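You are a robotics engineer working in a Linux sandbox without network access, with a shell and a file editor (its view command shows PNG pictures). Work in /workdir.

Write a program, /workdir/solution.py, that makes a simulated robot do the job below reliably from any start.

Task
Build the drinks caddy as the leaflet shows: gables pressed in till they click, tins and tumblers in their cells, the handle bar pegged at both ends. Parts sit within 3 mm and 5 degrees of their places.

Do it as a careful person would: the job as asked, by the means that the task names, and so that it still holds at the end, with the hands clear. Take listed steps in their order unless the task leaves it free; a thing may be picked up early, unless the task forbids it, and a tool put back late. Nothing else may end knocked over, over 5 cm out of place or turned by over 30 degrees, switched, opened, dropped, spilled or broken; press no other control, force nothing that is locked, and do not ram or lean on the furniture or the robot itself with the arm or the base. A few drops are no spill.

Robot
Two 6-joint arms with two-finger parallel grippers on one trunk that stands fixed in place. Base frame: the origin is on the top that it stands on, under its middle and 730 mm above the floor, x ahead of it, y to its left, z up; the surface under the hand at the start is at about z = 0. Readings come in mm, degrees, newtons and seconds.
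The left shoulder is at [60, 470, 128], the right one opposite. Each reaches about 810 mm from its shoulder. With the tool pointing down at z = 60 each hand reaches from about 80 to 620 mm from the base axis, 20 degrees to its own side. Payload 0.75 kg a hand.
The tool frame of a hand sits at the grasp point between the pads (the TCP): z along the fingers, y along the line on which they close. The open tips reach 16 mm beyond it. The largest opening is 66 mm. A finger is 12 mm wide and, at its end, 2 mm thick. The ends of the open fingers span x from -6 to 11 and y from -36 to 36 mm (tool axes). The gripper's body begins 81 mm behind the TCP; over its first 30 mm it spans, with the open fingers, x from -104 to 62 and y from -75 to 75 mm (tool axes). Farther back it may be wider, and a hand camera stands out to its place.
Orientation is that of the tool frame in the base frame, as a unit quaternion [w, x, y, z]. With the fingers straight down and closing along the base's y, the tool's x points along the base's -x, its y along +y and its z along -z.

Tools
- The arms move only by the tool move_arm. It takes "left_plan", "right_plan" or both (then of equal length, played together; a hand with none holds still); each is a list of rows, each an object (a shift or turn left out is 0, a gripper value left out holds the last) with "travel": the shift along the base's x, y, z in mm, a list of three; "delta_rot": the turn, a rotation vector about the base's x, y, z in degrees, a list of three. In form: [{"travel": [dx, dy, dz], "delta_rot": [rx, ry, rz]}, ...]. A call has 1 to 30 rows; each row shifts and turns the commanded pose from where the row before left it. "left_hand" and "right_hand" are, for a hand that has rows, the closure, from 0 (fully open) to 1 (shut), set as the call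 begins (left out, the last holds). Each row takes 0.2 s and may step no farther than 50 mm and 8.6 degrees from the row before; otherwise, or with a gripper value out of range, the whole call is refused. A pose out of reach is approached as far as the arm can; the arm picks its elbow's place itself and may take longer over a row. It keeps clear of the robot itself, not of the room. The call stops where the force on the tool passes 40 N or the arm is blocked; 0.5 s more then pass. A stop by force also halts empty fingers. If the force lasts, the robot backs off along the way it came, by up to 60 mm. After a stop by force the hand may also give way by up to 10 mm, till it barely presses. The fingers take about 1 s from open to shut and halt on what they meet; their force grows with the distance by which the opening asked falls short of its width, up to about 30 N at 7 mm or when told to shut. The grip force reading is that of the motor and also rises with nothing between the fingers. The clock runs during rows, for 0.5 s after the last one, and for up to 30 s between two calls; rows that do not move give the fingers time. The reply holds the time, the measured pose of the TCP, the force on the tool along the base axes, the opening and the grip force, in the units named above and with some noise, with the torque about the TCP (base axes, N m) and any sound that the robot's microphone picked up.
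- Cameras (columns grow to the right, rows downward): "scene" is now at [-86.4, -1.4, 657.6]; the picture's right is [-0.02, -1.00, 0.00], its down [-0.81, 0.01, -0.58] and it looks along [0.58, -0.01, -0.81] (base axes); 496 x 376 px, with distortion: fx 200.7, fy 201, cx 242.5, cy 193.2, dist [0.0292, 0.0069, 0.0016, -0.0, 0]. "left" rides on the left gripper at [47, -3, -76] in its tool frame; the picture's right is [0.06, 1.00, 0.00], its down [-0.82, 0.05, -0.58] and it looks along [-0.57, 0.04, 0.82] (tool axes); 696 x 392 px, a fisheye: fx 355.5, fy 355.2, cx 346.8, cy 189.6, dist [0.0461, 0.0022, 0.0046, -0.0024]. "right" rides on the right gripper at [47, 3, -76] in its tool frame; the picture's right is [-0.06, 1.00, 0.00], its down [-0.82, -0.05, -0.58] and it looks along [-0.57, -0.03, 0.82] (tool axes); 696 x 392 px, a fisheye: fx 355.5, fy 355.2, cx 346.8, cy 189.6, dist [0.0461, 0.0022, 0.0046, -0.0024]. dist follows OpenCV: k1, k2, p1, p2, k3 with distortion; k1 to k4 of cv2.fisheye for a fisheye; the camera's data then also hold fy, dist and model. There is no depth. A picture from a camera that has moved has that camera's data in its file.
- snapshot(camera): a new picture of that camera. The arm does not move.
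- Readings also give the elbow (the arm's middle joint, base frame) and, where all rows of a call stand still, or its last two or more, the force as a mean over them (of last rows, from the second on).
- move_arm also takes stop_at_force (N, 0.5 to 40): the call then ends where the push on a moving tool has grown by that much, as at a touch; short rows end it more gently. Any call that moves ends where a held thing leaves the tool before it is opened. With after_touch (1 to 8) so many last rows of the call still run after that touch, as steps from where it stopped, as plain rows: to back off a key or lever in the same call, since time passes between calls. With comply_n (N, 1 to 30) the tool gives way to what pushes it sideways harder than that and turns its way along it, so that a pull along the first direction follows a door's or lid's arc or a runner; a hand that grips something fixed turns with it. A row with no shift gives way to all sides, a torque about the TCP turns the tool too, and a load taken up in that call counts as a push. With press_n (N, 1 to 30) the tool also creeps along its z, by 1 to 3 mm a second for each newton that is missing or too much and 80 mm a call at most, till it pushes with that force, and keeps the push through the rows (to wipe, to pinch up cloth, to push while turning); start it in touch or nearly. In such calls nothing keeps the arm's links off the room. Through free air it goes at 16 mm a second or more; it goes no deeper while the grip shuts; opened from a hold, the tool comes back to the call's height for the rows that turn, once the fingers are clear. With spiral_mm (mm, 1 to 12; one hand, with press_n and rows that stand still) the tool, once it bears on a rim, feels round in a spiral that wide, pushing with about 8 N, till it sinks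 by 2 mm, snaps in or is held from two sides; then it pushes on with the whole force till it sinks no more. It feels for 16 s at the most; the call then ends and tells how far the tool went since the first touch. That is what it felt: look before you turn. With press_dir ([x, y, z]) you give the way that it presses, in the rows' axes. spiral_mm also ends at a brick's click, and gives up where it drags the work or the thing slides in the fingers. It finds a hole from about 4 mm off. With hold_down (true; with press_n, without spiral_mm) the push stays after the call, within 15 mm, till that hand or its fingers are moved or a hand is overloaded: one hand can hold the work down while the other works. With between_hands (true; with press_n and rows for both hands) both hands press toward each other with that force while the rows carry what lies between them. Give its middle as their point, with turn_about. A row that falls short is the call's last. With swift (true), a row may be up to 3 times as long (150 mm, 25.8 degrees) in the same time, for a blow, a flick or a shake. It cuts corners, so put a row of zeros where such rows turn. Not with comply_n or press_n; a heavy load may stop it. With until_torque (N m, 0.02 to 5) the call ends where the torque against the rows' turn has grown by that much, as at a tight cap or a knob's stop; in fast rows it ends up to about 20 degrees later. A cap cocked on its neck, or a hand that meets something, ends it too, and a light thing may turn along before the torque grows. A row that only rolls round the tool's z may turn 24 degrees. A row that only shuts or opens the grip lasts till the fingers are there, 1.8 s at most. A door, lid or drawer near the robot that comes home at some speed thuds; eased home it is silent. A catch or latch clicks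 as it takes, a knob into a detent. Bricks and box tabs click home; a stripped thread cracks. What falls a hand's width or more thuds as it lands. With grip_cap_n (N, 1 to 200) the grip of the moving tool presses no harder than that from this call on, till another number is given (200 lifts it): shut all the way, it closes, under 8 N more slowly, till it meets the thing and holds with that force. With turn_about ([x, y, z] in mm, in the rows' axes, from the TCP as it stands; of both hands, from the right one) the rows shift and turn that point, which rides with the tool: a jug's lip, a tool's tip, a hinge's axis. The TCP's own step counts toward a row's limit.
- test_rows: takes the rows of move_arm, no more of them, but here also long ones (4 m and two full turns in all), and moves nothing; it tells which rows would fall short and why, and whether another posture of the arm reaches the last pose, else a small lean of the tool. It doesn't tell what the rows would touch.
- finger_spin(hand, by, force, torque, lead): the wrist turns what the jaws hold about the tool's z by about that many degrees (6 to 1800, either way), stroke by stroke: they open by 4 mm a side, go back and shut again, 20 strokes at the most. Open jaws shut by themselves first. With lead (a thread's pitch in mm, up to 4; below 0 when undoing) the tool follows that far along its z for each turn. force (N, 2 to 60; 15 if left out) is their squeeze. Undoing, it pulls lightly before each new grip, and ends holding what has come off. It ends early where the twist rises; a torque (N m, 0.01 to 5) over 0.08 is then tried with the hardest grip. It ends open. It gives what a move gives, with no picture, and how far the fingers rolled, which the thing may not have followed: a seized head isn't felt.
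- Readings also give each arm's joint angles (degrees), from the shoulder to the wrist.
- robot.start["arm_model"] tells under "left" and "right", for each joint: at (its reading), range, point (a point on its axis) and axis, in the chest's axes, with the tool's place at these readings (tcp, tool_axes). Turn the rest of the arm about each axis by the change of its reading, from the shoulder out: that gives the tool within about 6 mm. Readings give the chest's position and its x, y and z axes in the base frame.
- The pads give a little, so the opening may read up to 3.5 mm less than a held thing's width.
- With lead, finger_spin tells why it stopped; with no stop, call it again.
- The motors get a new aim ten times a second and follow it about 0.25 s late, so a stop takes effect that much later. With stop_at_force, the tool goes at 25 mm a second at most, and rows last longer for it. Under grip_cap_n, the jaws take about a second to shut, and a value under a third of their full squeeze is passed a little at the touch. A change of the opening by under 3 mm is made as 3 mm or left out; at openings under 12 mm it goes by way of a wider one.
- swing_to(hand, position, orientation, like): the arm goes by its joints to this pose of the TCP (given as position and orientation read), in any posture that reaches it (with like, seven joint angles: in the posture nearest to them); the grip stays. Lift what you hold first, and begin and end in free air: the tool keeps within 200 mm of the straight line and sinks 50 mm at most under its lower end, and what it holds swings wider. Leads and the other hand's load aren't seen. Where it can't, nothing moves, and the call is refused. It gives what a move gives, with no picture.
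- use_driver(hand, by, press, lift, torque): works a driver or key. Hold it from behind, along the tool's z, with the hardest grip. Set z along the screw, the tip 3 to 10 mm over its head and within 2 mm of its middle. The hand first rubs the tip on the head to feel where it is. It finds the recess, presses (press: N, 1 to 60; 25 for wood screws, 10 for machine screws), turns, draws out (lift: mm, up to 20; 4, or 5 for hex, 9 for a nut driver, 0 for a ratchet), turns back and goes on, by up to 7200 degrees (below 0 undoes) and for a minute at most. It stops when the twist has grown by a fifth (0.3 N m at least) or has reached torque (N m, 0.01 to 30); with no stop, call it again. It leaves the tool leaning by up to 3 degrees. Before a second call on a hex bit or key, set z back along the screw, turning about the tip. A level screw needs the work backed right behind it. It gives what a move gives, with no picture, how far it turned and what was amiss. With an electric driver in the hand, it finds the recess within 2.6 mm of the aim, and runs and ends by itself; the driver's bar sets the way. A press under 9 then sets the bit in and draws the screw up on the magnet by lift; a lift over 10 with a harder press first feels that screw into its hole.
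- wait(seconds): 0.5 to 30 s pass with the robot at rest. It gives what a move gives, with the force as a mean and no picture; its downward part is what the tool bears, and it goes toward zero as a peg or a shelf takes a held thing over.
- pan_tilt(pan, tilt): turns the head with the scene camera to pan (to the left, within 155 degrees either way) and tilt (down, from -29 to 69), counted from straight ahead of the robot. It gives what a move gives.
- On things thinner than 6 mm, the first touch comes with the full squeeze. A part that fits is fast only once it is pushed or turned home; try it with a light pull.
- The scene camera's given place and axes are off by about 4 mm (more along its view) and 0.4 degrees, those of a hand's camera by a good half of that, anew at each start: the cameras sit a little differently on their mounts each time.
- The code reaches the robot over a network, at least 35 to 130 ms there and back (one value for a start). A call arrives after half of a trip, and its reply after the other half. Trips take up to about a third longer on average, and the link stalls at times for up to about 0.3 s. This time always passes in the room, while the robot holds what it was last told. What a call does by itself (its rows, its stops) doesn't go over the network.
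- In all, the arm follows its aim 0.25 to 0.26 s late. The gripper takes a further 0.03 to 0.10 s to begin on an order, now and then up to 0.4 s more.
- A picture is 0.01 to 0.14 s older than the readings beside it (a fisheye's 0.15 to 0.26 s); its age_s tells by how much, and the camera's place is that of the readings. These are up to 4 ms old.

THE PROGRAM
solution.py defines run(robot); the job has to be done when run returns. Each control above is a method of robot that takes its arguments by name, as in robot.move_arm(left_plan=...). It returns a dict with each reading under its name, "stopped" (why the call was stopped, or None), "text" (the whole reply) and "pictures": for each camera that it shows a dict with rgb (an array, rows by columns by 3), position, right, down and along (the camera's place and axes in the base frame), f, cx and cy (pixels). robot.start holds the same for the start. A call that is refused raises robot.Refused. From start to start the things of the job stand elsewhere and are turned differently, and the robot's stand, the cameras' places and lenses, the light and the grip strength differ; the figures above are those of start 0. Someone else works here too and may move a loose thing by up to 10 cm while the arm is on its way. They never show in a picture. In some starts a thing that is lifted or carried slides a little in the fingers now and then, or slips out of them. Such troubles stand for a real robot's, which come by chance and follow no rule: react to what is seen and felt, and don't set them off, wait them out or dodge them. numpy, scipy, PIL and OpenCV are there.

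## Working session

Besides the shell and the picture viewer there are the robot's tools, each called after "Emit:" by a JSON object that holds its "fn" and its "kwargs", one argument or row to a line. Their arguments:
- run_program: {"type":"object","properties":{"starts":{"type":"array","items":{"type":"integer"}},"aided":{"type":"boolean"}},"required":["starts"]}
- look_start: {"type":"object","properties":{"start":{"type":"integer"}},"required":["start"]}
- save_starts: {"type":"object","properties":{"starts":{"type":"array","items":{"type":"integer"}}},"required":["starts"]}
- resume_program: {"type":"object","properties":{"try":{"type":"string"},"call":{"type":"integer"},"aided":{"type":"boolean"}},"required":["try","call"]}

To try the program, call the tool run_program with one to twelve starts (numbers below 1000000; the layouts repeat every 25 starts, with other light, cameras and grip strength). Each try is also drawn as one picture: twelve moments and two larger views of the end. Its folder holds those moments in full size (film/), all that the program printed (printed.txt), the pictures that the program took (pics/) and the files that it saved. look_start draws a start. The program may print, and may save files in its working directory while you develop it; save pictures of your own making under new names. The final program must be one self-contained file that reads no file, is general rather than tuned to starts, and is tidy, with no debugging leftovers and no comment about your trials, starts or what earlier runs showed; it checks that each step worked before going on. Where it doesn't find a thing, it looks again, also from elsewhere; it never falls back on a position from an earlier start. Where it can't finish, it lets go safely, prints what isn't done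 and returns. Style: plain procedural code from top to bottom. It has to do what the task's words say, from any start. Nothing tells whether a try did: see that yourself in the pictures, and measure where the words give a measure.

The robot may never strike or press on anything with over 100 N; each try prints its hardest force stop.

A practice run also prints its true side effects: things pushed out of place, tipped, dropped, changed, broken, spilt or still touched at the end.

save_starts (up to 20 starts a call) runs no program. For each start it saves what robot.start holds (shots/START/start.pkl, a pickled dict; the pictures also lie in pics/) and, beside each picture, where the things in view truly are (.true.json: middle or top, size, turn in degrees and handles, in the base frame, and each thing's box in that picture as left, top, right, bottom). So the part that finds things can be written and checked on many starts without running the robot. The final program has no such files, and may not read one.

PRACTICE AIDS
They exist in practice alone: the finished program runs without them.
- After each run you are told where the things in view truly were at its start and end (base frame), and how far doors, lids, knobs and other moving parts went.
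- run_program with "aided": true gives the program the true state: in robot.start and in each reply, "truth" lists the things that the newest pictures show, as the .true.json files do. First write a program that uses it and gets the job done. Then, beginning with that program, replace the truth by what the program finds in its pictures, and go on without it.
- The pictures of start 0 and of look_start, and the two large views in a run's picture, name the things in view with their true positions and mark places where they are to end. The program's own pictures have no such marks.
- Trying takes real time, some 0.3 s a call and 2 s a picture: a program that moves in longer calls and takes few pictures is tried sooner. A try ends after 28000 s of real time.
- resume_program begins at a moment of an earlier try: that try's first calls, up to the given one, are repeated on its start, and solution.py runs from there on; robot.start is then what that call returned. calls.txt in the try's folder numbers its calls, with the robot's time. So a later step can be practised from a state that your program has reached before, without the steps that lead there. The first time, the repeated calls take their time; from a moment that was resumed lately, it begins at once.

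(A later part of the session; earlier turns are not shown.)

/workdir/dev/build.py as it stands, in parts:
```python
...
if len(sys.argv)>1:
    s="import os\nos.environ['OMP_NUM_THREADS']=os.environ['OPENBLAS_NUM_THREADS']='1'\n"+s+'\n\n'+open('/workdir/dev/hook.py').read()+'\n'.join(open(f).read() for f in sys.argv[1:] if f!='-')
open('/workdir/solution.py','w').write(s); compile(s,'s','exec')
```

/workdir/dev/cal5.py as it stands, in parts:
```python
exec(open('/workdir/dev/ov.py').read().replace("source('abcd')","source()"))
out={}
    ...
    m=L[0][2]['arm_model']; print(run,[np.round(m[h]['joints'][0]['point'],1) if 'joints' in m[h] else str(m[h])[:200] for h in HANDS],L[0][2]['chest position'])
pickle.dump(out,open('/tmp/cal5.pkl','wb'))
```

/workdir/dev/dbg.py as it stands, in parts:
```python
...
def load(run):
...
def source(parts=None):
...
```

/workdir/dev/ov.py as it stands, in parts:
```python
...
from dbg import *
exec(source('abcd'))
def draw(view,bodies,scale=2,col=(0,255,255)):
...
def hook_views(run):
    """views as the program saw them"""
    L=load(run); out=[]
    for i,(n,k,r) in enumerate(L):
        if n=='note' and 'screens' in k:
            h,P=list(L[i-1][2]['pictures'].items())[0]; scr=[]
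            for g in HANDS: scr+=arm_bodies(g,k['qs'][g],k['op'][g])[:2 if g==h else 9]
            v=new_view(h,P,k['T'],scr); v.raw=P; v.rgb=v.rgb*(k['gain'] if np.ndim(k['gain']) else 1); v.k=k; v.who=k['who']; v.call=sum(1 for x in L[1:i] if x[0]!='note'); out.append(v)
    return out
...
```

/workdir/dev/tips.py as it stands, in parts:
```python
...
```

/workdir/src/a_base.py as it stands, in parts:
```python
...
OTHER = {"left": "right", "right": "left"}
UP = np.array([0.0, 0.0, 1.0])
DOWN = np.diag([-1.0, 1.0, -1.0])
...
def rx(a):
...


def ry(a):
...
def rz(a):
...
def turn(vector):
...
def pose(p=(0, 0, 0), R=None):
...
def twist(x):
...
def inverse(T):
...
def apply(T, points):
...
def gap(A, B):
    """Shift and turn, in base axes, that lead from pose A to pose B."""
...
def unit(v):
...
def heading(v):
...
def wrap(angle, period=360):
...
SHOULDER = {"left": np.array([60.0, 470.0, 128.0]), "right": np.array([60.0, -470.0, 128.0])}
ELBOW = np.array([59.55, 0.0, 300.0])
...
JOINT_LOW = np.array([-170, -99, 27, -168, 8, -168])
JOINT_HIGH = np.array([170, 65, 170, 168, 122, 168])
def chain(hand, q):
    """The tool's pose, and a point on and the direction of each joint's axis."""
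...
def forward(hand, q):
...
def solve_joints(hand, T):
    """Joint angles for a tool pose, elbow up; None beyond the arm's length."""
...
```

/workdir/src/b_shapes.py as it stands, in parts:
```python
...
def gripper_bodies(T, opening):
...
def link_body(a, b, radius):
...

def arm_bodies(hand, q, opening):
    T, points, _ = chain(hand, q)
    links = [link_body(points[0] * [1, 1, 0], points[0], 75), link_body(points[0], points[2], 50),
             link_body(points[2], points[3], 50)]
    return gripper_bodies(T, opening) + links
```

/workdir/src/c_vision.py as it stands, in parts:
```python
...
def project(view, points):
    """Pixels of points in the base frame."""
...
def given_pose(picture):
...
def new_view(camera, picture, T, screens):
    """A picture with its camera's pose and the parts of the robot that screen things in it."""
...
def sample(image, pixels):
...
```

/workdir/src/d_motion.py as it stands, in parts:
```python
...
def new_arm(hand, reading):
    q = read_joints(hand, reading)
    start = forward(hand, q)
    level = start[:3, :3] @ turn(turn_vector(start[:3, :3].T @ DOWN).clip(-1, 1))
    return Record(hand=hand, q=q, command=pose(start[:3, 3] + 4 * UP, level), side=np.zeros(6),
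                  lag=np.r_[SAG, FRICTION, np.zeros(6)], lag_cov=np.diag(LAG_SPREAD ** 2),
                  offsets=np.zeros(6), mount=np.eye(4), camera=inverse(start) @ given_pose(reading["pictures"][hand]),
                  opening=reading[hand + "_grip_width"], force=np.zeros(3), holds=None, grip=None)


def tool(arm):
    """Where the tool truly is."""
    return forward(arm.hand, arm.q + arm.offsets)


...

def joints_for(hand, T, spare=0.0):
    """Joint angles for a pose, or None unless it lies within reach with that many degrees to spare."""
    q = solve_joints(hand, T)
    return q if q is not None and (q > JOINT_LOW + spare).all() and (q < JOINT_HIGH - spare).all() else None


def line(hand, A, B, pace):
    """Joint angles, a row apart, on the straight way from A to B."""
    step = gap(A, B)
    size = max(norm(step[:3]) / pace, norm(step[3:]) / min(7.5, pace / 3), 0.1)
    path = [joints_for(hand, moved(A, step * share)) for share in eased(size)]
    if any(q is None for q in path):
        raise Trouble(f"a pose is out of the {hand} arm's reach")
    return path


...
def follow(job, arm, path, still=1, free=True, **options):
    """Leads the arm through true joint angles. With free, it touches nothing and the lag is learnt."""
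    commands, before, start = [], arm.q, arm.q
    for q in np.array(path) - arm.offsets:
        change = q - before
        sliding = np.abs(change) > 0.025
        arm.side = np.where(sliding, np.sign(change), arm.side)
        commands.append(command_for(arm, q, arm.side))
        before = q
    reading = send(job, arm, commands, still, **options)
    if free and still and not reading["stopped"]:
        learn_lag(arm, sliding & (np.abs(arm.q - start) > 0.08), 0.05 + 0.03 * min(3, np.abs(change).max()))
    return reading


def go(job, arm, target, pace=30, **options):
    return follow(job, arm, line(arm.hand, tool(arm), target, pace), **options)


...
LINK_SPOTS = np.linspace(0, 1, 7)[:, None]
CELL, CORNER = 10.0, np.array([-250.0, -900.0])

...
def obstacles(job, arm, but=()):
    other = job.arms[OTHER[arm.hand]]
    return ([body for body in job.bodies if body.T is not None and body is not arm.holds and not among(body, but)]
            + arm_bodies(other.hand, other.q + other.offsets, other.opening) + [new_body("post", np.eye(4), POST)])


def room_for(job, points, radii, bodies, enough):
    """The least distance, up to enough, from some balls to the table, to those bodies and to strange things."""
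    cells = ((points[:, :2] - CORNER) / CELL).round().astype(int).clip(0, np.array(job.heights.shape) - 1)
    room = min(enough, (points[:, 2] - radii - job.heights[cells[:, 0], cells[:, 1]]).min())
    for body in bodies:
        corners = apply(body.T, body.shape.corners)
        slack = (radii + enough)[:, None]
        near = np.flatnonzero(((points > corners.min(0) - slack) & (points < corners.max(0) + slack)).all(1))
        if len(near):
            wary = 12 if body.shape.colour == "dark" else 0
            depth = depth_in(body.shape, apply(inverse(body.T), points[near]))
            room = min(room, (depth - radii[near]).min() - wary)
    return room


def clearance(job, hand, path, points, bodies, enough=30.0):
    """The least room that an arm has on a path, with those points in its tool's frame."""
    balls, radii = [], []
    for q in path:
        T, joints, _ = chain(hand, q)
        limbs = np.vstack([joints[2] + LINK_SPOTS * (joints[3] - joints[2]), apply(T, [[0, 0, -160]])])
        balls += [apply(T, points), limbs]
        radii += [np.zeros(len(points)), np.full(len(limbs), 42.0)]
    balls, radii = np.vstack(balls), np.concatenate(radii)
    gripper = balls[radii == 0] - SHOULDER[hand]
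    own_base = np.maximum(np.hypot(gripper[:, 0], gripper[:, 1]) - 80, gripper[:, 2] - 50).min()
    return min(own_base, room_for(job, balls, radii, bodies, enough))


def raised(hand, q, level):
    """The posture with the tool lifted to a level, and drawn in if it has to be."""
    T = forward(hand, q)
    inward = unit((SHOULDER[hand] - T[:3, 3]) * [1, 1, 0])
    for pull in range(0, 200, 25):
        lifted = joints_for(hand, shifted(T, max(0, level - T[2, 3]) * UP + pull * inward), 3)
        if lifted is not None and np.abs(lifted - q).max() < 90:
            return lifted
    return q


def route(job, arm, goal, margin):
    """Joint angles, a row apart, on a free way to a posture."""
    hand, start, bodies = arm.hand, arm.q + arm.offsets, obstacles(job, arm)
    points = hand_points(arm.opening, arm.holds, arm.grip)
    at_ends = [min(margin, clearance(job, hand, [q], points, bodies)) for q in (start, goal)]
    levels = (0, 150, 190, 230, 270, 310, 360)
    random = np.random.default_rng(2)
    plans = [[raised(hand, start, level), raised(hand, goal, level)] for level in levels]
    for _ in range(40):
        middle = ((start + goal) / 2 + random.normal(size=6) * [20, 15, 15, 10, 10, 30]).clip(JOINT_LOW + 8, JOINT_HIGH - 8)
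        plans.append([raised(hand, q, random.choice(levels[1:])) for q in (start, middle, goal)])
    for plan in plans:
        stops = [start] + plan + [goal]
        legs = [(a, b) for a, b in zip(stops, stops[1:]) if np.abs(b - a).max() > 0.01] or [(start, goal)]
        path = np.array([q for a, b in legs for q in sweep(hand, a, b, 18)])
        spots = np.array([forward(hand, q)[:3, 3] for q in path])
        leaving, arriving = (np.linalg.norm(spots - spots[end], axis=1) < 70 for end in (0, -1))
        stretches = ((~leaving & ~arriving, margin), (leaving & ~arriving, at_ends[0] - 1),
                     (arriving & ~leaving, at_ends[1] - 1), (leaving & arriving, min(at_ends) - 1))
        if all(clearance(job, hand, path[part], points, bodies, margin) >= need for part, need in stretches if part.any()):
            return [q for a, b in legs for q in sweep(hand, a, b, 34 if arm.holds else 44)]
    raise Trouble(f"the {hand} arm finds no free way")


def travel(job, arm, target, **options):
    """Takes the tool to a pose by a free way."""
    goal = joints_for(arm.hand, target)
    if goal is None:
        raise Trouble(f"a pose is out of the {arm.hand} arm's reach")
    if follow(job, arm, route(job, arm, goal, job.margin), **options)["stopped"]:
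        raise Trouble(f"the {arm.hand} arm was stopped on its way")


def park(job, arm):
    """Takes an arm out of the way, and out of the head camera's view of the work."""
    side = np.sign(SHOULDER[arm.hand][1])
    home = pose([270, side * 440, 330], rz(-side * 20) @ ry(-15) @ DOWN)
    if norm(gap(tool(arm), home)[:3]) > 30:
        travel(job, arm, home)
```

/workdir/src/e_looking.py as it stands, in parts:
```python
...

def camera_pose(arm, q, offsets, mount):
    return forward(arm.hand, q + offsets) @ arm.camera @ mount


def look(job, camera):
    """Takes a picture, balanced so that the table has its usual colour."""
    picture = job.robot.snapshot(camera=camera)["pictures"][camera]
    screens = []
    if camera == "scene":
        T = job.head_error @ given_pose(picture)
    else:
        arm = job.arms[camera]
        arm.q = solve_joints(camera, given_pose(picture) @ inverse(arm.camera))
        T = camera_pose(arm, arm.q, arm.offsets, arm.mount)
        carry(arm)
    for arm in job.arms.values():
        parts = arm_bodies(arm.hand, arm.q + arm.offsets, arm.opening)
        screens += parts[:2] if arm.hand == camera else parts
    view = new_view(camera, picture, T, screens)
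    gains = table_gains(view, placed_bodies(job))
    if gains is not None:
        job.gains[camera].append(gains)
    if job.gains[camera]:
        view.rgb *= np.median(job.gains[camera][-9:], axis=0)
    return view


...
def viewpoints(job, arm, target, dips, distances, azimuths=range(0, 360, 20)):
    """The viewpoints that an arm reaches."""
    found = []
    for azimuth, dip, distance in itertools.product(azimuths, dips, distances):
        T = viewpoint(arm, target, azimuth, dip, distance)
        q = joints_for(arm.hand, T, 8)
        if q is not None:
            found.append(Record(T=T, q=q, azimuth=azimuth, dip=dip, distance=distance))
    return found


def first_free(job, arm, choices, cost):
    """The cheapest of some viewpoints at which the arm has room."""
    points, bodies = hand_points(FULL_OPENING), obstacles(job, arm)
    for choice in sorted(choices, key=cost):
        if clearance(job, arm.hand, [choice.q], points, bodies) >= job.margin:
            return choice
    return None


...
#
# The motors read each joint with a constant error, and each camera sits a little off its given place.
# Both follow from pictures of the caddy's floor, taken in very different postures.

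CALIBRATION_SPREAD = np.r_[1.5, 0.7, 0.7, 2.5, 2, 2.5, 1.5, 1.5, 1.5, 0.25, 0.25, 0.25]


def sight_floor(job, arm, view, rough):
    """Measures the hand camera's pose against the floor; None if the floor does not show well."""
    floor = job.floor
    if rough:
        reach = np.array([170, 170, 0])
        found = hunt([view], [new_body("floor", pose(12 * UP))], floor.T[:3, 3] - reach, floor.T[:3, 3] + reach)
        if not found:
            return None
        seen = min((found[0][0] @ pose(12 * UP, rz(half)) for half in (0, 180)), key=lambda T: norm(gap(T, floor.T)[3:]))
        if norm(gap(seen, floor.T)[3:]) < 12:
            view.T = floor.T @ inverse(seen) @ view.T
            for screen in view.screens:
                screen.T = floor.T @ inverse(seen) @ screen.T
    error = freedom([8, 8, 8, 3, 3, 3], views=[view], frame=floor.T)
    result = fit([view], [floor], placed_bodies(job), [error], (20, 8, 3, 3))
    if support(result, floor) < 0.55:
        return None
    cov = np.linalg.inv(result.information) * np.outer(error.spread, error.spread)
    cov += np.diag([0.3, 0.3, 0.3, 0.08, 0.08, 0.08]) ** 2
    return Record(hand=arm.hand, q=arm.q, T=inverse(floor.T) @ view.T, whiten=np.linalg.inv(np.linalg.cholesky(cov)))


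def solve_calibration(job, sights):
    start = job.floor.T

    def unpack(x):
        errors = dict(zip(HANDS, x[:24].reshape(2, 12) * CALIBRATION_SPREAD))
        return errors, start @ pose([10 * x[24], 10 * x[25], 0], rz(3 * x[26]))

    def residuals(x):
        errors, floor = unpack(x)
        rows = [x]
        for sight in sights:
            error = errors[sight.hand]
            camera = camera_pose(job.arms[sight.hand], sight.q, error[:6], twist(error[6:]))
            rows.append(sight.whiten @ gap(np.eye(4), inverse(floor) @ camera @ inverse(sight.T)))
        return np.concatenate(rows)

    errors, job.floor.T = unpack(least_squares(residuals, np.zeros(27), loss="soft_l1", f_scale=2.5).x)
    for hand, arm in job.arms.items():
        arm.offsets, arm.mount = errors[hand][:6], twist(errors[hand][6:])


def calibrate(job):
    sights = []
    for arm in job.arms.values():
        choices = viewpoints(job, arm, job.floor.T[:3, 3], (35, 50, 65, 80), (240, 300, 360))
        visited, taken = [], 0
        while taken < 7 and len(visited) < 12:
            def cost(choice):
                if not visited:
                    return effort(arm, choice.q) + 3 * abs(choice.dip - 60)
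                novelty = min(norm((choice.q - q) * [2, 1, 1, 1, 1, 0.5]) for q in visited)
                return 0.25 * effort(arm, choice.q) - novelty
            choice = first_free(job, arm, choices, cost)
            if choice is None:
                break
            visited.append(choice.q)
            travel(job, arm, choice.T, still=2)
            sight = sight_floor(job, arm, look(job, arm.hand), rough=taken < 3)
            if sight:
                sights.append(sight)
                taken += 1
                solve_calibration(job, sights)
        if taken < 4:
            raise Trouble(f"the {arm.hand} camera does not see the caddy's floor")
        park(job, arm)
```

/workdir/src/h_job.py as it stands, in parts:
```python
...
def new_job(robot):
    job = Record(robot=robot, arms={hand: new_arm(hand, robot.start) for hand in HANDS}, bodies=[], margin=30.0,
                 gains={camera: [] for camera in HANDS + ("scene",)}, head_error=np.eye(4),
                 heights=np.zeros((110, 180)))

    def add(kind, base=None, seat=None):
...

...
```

```bash
cd /workdir; cat > dev/cal6.py <<'E'
exec(open('/workdir/dev/ov.py').read().replace("source('abcd')","source()"))
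D=pickle.load(open('/tmp/cal5.pkl','rb'))
def fk(h,q,e):
    q=q+e['off']+e['gain']*(q-[0,0,90,0,70,0])/60
    T,o,ax=chain(h,q)
    pts=[((o[1]+o[2])/2,.8,1),((o[2]+o[3])/2,.8,2),(T[:3,3]-120*T[:3,2],.9,5)]
    g=np.array([sum(m*9.81e-3*np.cross(p-o[j],[0,0,-1])@ax[j] for p,m,k in pts if k>=j) for j in range(6)])
    q=q+e['grav']*g
    R0=turn([*e['tilt'],0])@rz(q[0]); R1=R0@rx(e['skew'][0])@ry(q[1]); R2=R1@turn([e['skew'][1],0,e['skew'][2]])@ry(q[2]); R5=R2@rz(q[3])@rx(e['skew'][3])@ry(q[4])@rx(e['skew'][4])@rz(q[5])
    p=SHOULDER[h]+e['base']+R1@(ELBOW*(1+e['len'][0]/300))+(300+e['len'][1])*R2[:,2]+199.8*R5[:,2]
    return pose(p,R5)
SP=dict(off=CALIBRATION_SPREAD[:6],mount=CALIBRATION_SPREAD[6:],base=[3]*3,tilt=[.3]*2,len=[2]*2,gain=[.5]*6,grav=[.3]*6,skew=[.3]*5)
for extra in ([],['base'],['len'],['tilt'],['gain'],['grav'],['skew'],['base','tilt'],['base','grav'],['base','len','tilt','gain','grav','skew']):
  names=['off','mount']+extra; tot=[]; ex=[]
  for run,(sights,F,X,t) in D.items():
    Ft=pose(np.array(t['centre'])+[0,0,6],rz(heading(F[:3,0])+wrap(t['yaw']-heading(F[:3,0]),180)))
    n=sum(len(SP[k]) for k in names)
    def un(x):
        e={k:np.zeros(len(v)) for k,v in SP.items()}; i=0
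        for k in names: e[k]=x[i:i+len(SP[k])]*SP[k]; i+=len(SP[k])
        return e
    def f(x):
        E={'left':un(x[:n]),'right':un(x[n:])}; Fl=Ft@pose([.3*x[-3],.3*x[-2],0],rz(.3*x[-1]))
        return np.concatenate([x]+[s.whiten@gap(np.eye(4),inverse(Fl)@fk(s.hand,s.q,E[s.hand])@X[s.hand]@twist(E[s.hand]['mount'])@inverse(s.T)) for s in sights])
    r=least_squares(f,np.zeros(2*n+3),max_nfev=5); tot.append(2*r.cost); ex.append([un(r.x[:n]),un(r.x[n:])])
  print(extra,np.round(tot))
  if extra in(['base'],['grav'],['base','grav']):
      for e in ex: print('    ',[e[i][k] for i in (0,1) for k in extra])
E
time python dev/cal6.py
```

```text
[] [345. 110. 297.  41. 248.]
['base'] [ 89.  63. 139.  30. 202.]
     [array([ 9.33, -0.6 , -0.8 ]), array([-0.36, -0.43, -0.85])]
     [array([ 0.53,  0.33, -2.56]), array([0.54, 1.61, 0.77])]
     [array([-5.87,  1.29, -0.86]), array([ 1.97, -1.93,  2.82])]
     [array([ 2.71,  1.42, -0.5 ]), array([-0.72, -0.97,  1.82])]
     [array([ 2.35, -0.53,  1.5 ]), array([-0.83,  3.13,  1.6 ])]
['len'] [218.  81. 198.  33. 195.]
['tilt'] [304.  80. 273.  37.  66.]
['gain'] [231.  73. 183.  30. 166.]
['grav'] [301.  80. 192.  32. 198.]
     [array([-0.  , -0.08,  0.03, -0.21,  0.18, -0.  ]), array([-0.  , -0.  , -0.09,  0.01,  0.08,  0.  ])]
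     [array([ 0.  , -0.02,  0.08,  0.22,  0.08,  0.  ]), array([ 0.  , -0.01, -0.03, -0.25,  0.19, -0.  ])]
     [array([ 0.  ,  0.05, -0.03,  0.38, -0.02, -0.  ]), array([-0.  ,  0.05, -0.1 , -0.25,  0.04,  0.  ])]
     [array([-0.  ,  0.01,  0.06, -0.13,  0.06,  0.  ]), array([ 0.  ,  0.02,  0.03, -0.05, -0.21,  0.  ])]
     [array([ 0.  , -0.04, -0.11, -0.5 ,  0.25, -0.  ]), array([-0.  , -0.02,  0.02, -0.25,  0.17, -0.  ])]
['skew'] [299.  99. 246.  37. 165.]
['base', 'tilt'] [ 74.  46. 110.  25.  36.]
['base', 'grav'] [ 87.  58. 115.  26. 179.]
     [array([ 9.38, -0.54, -0.41]), array([-0.  , -0.  ,  0.02,  0.07,  0.03, -0.  ]), array([-0.09,  0.09, -1.11]), array([-0.  ,  0.01, -0.06,  0.07, -0.01,  0.  ])]
     [array([ 0.24,  0.65, -2.04]), array([-0.  , -0.02,  0.03,  0.03, -0.07,  0.  ]), array([0.51, 1.72, 0.65]), array([-0.  ,  0.01, -0.  , -0.01,  0.06, -0.  ])]
     [array([-5.72,  1.55, -0.55]), array([ 0.  , -0.01, -0.04,  0.06,  0.  , -0.  ]), array([ 2.48, -1.74,  0.3 ]), array([ 0.  ,  0.03, -0.13, -0.42,  0.16,  0.  ])]
     [array([ 2.63,  1.01, -1.24]), array([-0.  ,  0.01,  0.04, -0.19, -0.03, -0.  ]), array([-0.71, -0.53,  1.42]), array([-0.  ,  0.01,  0.03, -0.01, -0.14,  0.  ])]
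     [array([2.35, 0.43, 0.87]), array([-0.  , -0.03, -0.04, -0.37,  0.26,  0.  ]), array([-0.42,  3.77,  1.03]), array([ 0.  ,  0.02,  0.04, -0.07, -0.03,  0.  ])]
['base', 'len', 'tilt', 'gain', 'grav', 'skew'] [54. 32. 68. 17. 26.]
real	1m19.614s
user	1m23.807s
sys	0m0.052s
```

```bash
cd /workdir; sed -i "s/^for extra in .*/for extra in eval(sys.argv[1]):/; s/  if extra in(.*/  if len(extra)==3:/; s/s.whiten@gap/2.5*s.whiten@gap/; s/tilt=\[.3\]\*2/tilt=[.5]*2/; s/for k in extra\])/for k in extra[2:]])/" dev/cal6.py; export OMP_NUM_THREADS=1 OPENBLAS_NUM_THREADS=1; python dev/cal6.py "[['base','tilt'],['base','tilt','len'],['base','tilt','gain']]" > /tmp/o0 & python dev/cal6.py "[['base','tilt','grav'],['base','tilt','skew'],['base','tilt','len','grav']]"; wait; cat /tmp/o0
```

```text
['base', 'tilt', 'grav'] [288. 212. 424.  79.  94.]
     [array([ 0.  , -0.01,  0.03,  0.19,  0.1 ,  0.  ]), array([ 0.  ,  0.01, -0.09,  0.03, -0.08,  0.  ])]
     [array([ 0.  , -0.02,  0.04, -0.24, -0.15, -0.  ]), array([-0.  ,  0.01,  0.03, -0.  , -0.01, -0.  ])]
     [array([ 0.  , -0.01, -0.01,  0.2 ,  0.01, -0.  ]), array([ 0.  ,  0.03, -0.15, -0.3 ,  0.15, -0.  ])]
     [array([ 0.  ,  0.02,  0.14,  0.03, -0.14,  0.  ]), array([ 0.  ,  0.01,  0.03,  0.04, -0.23, -0.  ])]
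     [array([0.  , 0.01, 0.15, 0.07, 0.04, 0.  ]), array([ 0.  ,  0.03,  0.04, -0.05, -0.05, -0.  ])]
['base', 'tilt', 'skew'] [228. 215. 300.  89.  99.]
     [array([ 0.17, -0.12, -0.01,  0.09, -0.24]), array([ 0.04, -0.08,  0.  , -0.01, -0.04])]
     [array([-0.03, -0.05, -0.07, -0.04,  0.  ]), array([ 0.01,  0.06, -0.05,  0.03,  0.08])]
     [array([-0.19,  0.03,  0.03,  0.05, -0.07]), array([-0.  ,  0.  , -0.08, -0.12, -0.1 ])]
     [array([-0.03,  0.04, -0.01,  0.07,  0.03]), array([ 0.08,  0.03, -0.02,  0.07, -0.01])]
     [array([ 0.06,  0.  , -0.05,  0.04,  0.  ]), array([-0.08,  0.03,  0.04,  0.03, -0.05])]
['base', 'tilt', 'len', 'grav'] [264. 188. 404.  74.  88.]
['base', 'tilt'] [306. 242. 518.  98. 107.]
['base', 'tilt', 'len'] [286. 221. 502.  85.  93.]
     [array([1.2 , 0.76]), array([0.71, 0.27])]
     [array([0.75, 0.94]), array([0.73, 0.59])]
     [array([0.67, 0.78]), array([0.57, 0.2 ])]
     [array([0.92, 0.34]), array([0.59, 0.09])]
     [array([1.13, 0.65]), array([ 1.01, -0.33])]
['base', 'tilt', 'gain'] [234. 169. 447.  82.  90.]
     [array([-0.09, -0.03,  0.21,  0.2 ,  0.31, -0.06]), array([0.02, 0.14, 0.13, 0.06, 0.14, 0.01])]
     [array([-0.  ,  0.01,  0.26,  0.27,  0.26, -0.01]), array([0.03, 0.11, 0.09, 0.  , 0.07, 0.01])]
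     [array([ 0.01, -0.  ,  0.09, -0.09,  0.07,  0.01]), array([-0.02,  0.18,  0.07,  0.18, -0.  , -0.  ])]
     [array([-0.03,  0.08, -0.01, -0.02, -0.01,  0.01]), array([-0.09,  0.03, -0.03, -0.06,  0.06, -0.01])]
     [array([ 0.06,  0.17,  0.18,  0.13,  0.12, -0.  ]), array([ 0.09,  0.14, -0.  ,  0.02,  0.  ,  0.05])]
```

```bash
cd /workdir; python - <<'E'
p='/workdir/src/d_motion.py'; s=open(p).read()
def R(a,b,n=1):
    global s
    assert s.count(a)>=1,a
    s=s.replace(a,b)
R('offsets=np.zeros(6), mount=np.eye(4), camera=inverse(start) @ given_pose(reading["pictures"][hand]),','''base=np.eye(4), offsets=np.zeros(6), mount=np.eye(4),
                  camera=inverse(start) @ given_pose(reading["pictures"][hand]),''')
R('''def tool(arm):
    """Where the tool truly is."""
    return forward(arm.hand, arm.q + arm.offsets)
''','''def tool(arm, q=None):
    """Where the tool truly is, or would be at other joint readings."""
    return arm.base @ forward(arm.hand, (arm.q if q is None else q) + arm.offsets)


def joints_for(arm, T, spare=0.0):
    """The joint readings for a true pose; None unless it lies within reach with that many degrees to spare."""
    q = solve_joints(arm.hand, inverse(arm.base) @ T)
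    if q is None:
        return None
    q = q - arm.offsets
    return q if (q > JOINT_LOW + spare).all() and (q < JOINT_HIGH - spare).all() else None


def arm_bodies(arm):
    joints = chain(arm.hand, arm.q)[1]
    links = [link_body(joints[0] * [1, 1, 0], joints[0], 75), link_body(joints[0], joints[2], 50),
             link_body(joints[2], joints[3], 50)]
    return gripper_bodies(tool(arm), arm.opening) + links
''')
a=s.index('def joints_for(hand'); b=s.index('def line(')
s=s[:a]+s[b:]
R('def line(hand, A','def line(arm, A'); R('joints_for(hand, ','joints_for(arm, '); R("out of the {hand} arm's","out of the {arm.hand} arm's")
R('for q in np.array(path) - arm.offsets:','for q in path:'); R('through true joint angles','through joint angles')
R('line(arm.hand, tool','line(arm, tool')
R('arm_bodies(other.hand, other.q + other.offsets, other.opening)','arm_bodies(job.arms[OTHER[arm.hand]])'); R('    other = job.arms[OTHER[arm.hand]]\n    return ([body','    return ([body')
R('def clearance(job, hand, path','def clearance(job, arm, path')
R('''        T, joints, _ = chain(hand, q)
        limbs = np.vstack([joints[2] + LINK_SPOTS * (joints[3] - joints[2]), apply(T, [[0, 0, -160]])])
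        balls += [apply(T, points), limbs]
        radii += [np.zeros(len(points)), np.full(len(limbs), 42.0)]''','''        T, joints, _ = chain(arm.hand, q + arm.offsets)
        bend = joints[0] + rz(q[0]) @ ry(q[1]) @ (ELBOW[2] * UP)
        limbs = np.vstack([joints[2] + LINK_SPOTS * (joints[3] - joints[2]), apply(T, [0, 0, -160]), bend])
        balls += [apply(T, points), limbs]
        radii += [np.zeros(len(points)), np.r_[np.full(len(limbs) - 1, 42.0), 25]]''')
R('np.vstack(balls), np.concatenate(radii)','apply(arm.base, np.vstack(balls)), np.concatenate(radii)'); R('- SHOULDER[hand]\n','- SHOULDER[arm.hand]\n')
R('''def raised(hand, q, level):''','def raised(arm, q, level):'); R('''    T = forward(hand, q)
    inward = unit((SHOULDER[hand] -''','''    T = tool(arm, q)
    inward = unit((SHOULDER[arm.hand] -''')
R('raised(hand, ','raised(arm, '); R('clearance(job, hand, ','clearance(job, arm, '); R('arm.hand, arm.q + arm.offsets, obstacles','arm.hand, arm.q, obstacles'); R('joints_for(arm.hand, target)','joints_for(arm, target)')
R('''    room = min(enough, (points[:, 2] - radii - job.heights[cells[:, 0], cells[:, 1]]).min())
''','''    room = min(enough, (points[:, 2] - radii - job.heights[cells[:, 0], cells[:, 1]]).min(),
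               ((job.walls - points[:, :2] @ WALL_WAYS.T).min(1) - radii).min())
''')
R('from some balls to the table, to those bodies and to strange things','from some balls to the table, walls, strange things and those bodies')
R('CELL, CORNER =','WALL_WAYS = np.array([[1, 0], [0, 1], [0, -1]])\nCELL, CORNER =')
R('''    home = pose([270, side * 440, 330], rz(-side * 20) @ ry(-15) @ DOWN)''','''    home = pose([290, side * 420, 330], rz(-side * 10) @ ry(-15) @ DOWN)''')
open(p,'w').write(s)
p='/workdir/src/b_shapes.py'; s=open(p).read(); s=s[:s.index('\n\ndef arm_bodies')]; open(p,'w').write(s)
p='/workdir/src/e_looking.py'; s=open(p).read()
R('''def camera_pose(arm, q, offsets, mount):
    return forward(arm.hand, q + offsets) @ arm.camera @ mount
''','''def camera_pose(arm, q=None):
    return tool(arm, q) @ arm.camera @ arm.mount
''')
R('camera_pose(arm, arm.q, arm.offsets, arm.mount)','camera_pose(arm)'); R('arm_bodies(arm.hand, arm.q + arm.offsets, arm.opening)','arm_bodies(arm)')
R('joints_for(arm.hand, ','joints_for(arm, '); R('clearance(job, arm.hand, ','clearance(job, arm, ')
R('''# The motors read each joint with a constant error, and each camera sits a little off its given place.
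# Both follow from pictures of the caddy's floor, taken in very different postures.

CALIBRATION_SPREAD = np.r_[1.5, 0.7, 0.7, 2.5, 2, 2.5, 1.5, 1.5, 1.5, 0.25, 0.25, 0.25]
''','''# The motors read each joint with a constant error, and each arm's base and camera sit a little off
# their given places. All this follows from pictures of the caddy's floor and of the fingertips, taken
# in very different postures.

CALIBRATION_SPREAD = np.array([[1.2, 0.6, 0.6, 2.5, 2, 2.5], [3, 3, 2, 0.3, 0.3, 0.01], [1.5, 1.5, 1.5, 0.2, 0.2, 0.2]])
''')
R('np.diag([0.3, 0.3, 0.3, 0.08, 0.08, 0.08])','np.diag([0.2, 0.2, 0.2, 0.05, 0.05, 0.05])')
a=s.index('def solve_calibration'); b=s.index('def calibrate(')
s=s[:a]+'''def solve_calibration(job, sights):
    start = job.floor.T

    def residuals(x):
        for arm, (offsets, base, mount) in zip(job.arms.values(), x[:36].reshape(2, 3, 6) * CALIBRATION_SPREAD):
            shoulder = pose(SHOULDER[arm.hand])
            arm.offsets, arm.base, arm.mount = offsets, shoulder @ twist(base) @ inverse(shoulder), twist(mount)
        job.floor.T = start @ pose([10 * x[36], 10 * x[37], 0], rz(3 * x[38]))
        rows = [x]
        for sight in sights:
            arm = job.arms[sight.hand]
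            seen = arm.camera @ arm.mount if sight.q is None else inverse(job.floor.T) @ camera_pose(arm, sight.q)
            rows.append(sight.whiten @ gap(np.eye(4), seen @ inverse(sight.T)))
        return np.concatenate(rows)

    job.calibration = least_squares(residuals, np.r_[job.calibration[:36], 0, 0, 0], loss="soft_l1", f_scale=3,
                                    ftol=1e-4, max_nfev=12).x
    residuals(job.calibration)


'''+s[b:]
open(p,'w').write(s)
p='/workdir/src/h_job.py'; s=open(p).read()
R('heights=np.zeros((110, 180)))','calibration=np.zeros(39), heights=np.zeros((110, 180)), walls=np.array([700.0, 570, 900]))')
open(p,'w').write(s)
p='/workdir/dev/ov.py'; s=open(p).read()
R("source('abcd')","source()"); R("arm_bodies(g,k['qs'][g],k['op'][g])","arm_bodies(Record(hand=g,q=k['qs'][g],offsets=0,base=k.get('bases',{}).get(g,np.eye(4)),opening=k['op'][g]))")
open(p,'w').write(s)
p='/workdir/dev/hook.py'; s=open(p).read()
R("op={h:","bases={h:a.base for h,a in job.arms.items()},op={h:")
open(p,'w').write(s)
E
python dev/tips.py runs/009_start{9,13,17}
cat > /tmp/s.py <<'E'
exec(open('/workdir/dev/ov.py').read())
D=pickle.load(open('/tmp/tips.pkl','rb'))
# edges: inner far (A0..A1), tip (A0..B0), outer near (C0..C1)
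def segs(p): 
    A0=np.array([p[0],p[1],p[2]]); A1=np.array([p[3],p[4],-12]); B0=np.array([p[5],p[1],p[2]]); C0=np.array([p[5],p[6],p[2]]); C1=np.array([p[7],p[8],-12])
    return [(A0,A1),(A0,B0),(C0,C1)]
p=np.array([-3,0,16,-12,1.5,8,1.5,15,12.])
for it in range(3):
  obs=[]
  for ci,(run,h,X,tv) in enumerate(D):
    for w,P,rgb in tv:
        v=new_view(h,P,X,[]); g=rgb.astype(np.float32).mean(2)
        for side in(-1,1):
            mid=project(v,np.array([2,side*(w/2+3),0.]))
            for e,(a,b) in enumerate(segs(p)):
                f=np.linspace(.12,.88,8)[:,None]; pts=(a+(b-a)*f+[0,w/2,0])*[1,side,1]; u=project(v,pts); t=unit(u[-1]-u[0]); n=np.array([t[1],-t[0]]); n*=np.sign(n@(u[4]-mid))
                o=np.arange(-12,12,.25); pr=np.mean([sample(g,u[:,None]+n*o[:,None]+k*t) for k in(-1,0,1)],0); d=ndimage.gaussian_filter1d(pr,2.6,axis=1,order=1); j=d.argmax(1)
                for i in range(8):
                    if 10<j[i]<len(o)-10 and pr[i,j[i]-10]<65 and pr[i,j[i]+10]>100: obs.append((ci,w,side,e,f[i,0],u[i]+n*o[j[i]],n))
  print(len(obs))
  O=[np.array(x) for x in zip(*obs)]
  def res(x):
    S=np.array(segs(x[:9])); pts=(S[O[3],0]+(S[O[3],1]-S[O[3],0])*O[4][:,None]+O[1][:,None]*[0,.5,0])*np.c_[O[2]*0+1,O[2],O[2]*0+1]; r=np.zeros(len(pts))
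    for ci,(run,h,X,tv) in enumerate(D):
        m=O[0]==ci; v=Record(**{**vars(new_view(h,tv[0][1],X@twist(x[9+6*ci:15+6*ci]),[]))}); r[m]=((project(v,pts[m])-O[5][m])*O[6][m]).sum(1)
    return np.r_[r*.5,x[9:]/np.tile([.4,.4,.4,.04,.04,.04],len(D)),(x[:9]-p)*.1]
  r=least_squares(res,np.r_[p,np.zeros(6*len(D))],loss='soft_l1',f_scale=.3); p=r.x[:9]; print(p,np.median(abs(r.fun[:len(obs)]))*2)
print(r.x[9:].reshape(-1,6))
for e in range(3): print([round(np.median(r.fun[:len(obs)][(O[3]==e)&(O[4]==f)])*2,2) for f in np.unique(O[4])],[round(np.median(r.fun[:len(obs)][(O[3]==e)&(O[2]==f)])*2,2) for f in (-1,1)])
E
python /tmp/s.py
```

```text
runs/009_start9 27 [212.  203.1] [[218.0, 201.0, 6.0]]
left [-0.29  0.07 -0.05  2.89  2.82 -3.68] [0.41 1.29 1.95 0.18 0.16 0.08]
right [ 1.22 -0.14 -0.5  -1.01 -0.99 -1.11] [-2.61 -0.26  0.09  0.01 -0.02  0.02]
runs/009_start13 28 [234.37  74.17] [[235.0, 75.0, 6.0]]
left [-0.54  0.11 -0.93  0.62  0.78 -1.09] [-1.06 -1.02  0.19  0.04  0.09  0.07]
right [ 0.11  0.36 -0.26 -1.28  1.13 -0.22] [ 0.32 -0.09 -2.   -0.18  0.16  0.11]
runs/009_start17 28 [223.64 100.42] [[222.0, 101.0, 6.0]]
left [-1.58  0.45 -0.64  1.74 -1.7   2.09] [ 0.89 -1.34 -0.71 -0.   -0.04 -0.03]
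right [-1.92  0.37  0.44  3.27  2.23  3.23] [ 2.37  0.5   3.21 -0.1  -0.05 -0.05]
1940
[ -1.42  -0.06  15.58 -11.71   2.76   8.38   1.75  13.97  13.84] 0.1521099891805402
1938
[ -1.57  -0.08  15.6  -11.6    2.71   8.37   1.75  13.86  13.83] 0.14183959084055853
1935
[ -1.56  -0.07  15.61 -11.6    2.72   8.36   1.77  13.85  13.88] 0.14288953070482585
[[ 0.28 -0.37  0.62  0.    0.    0.02]
 [-0.26  0.24 -0.92 -0.   -0.01  0.16]
 [-0.56 -0.14  0.31  0.   -0.    0.  ]
 [-0.26  0.57 -0.06 -0.   -0.01  0.07]
 [ 0.75 -0.05 -0.43  0.    0.01 -0.1 ]
 [-0.05  0.04  0.12 -0.   -0.   -0.  ]]
[np.float64(0.02), np.float64(-0.02), np.float64(-0.03), np.float64(0.02), np.float64(0.08), np.float64(0.05), np.float64(-0.06), np.float64(-0.03)] [np.float64(-0.02), np.float64(0.04)]
[np.float64(-0.02), np.float64(-0.11), np.float64(0.01), np.float64(0.06), np.float64(0.03), np.float64(-0.02), np.float64(0.05), np.float64(0.03)] [np.float64(0.04), np.float64(0.01)]
[np.float64(-0.01), np.float64(0.02), np.float64(-0.01), np.float64(-0.0), np.float64(-0.03), np.float64(0.0), np.float64(0.04), np.float64(0.02)] [np.float64(0.03), np.float64(-0.0)]
```

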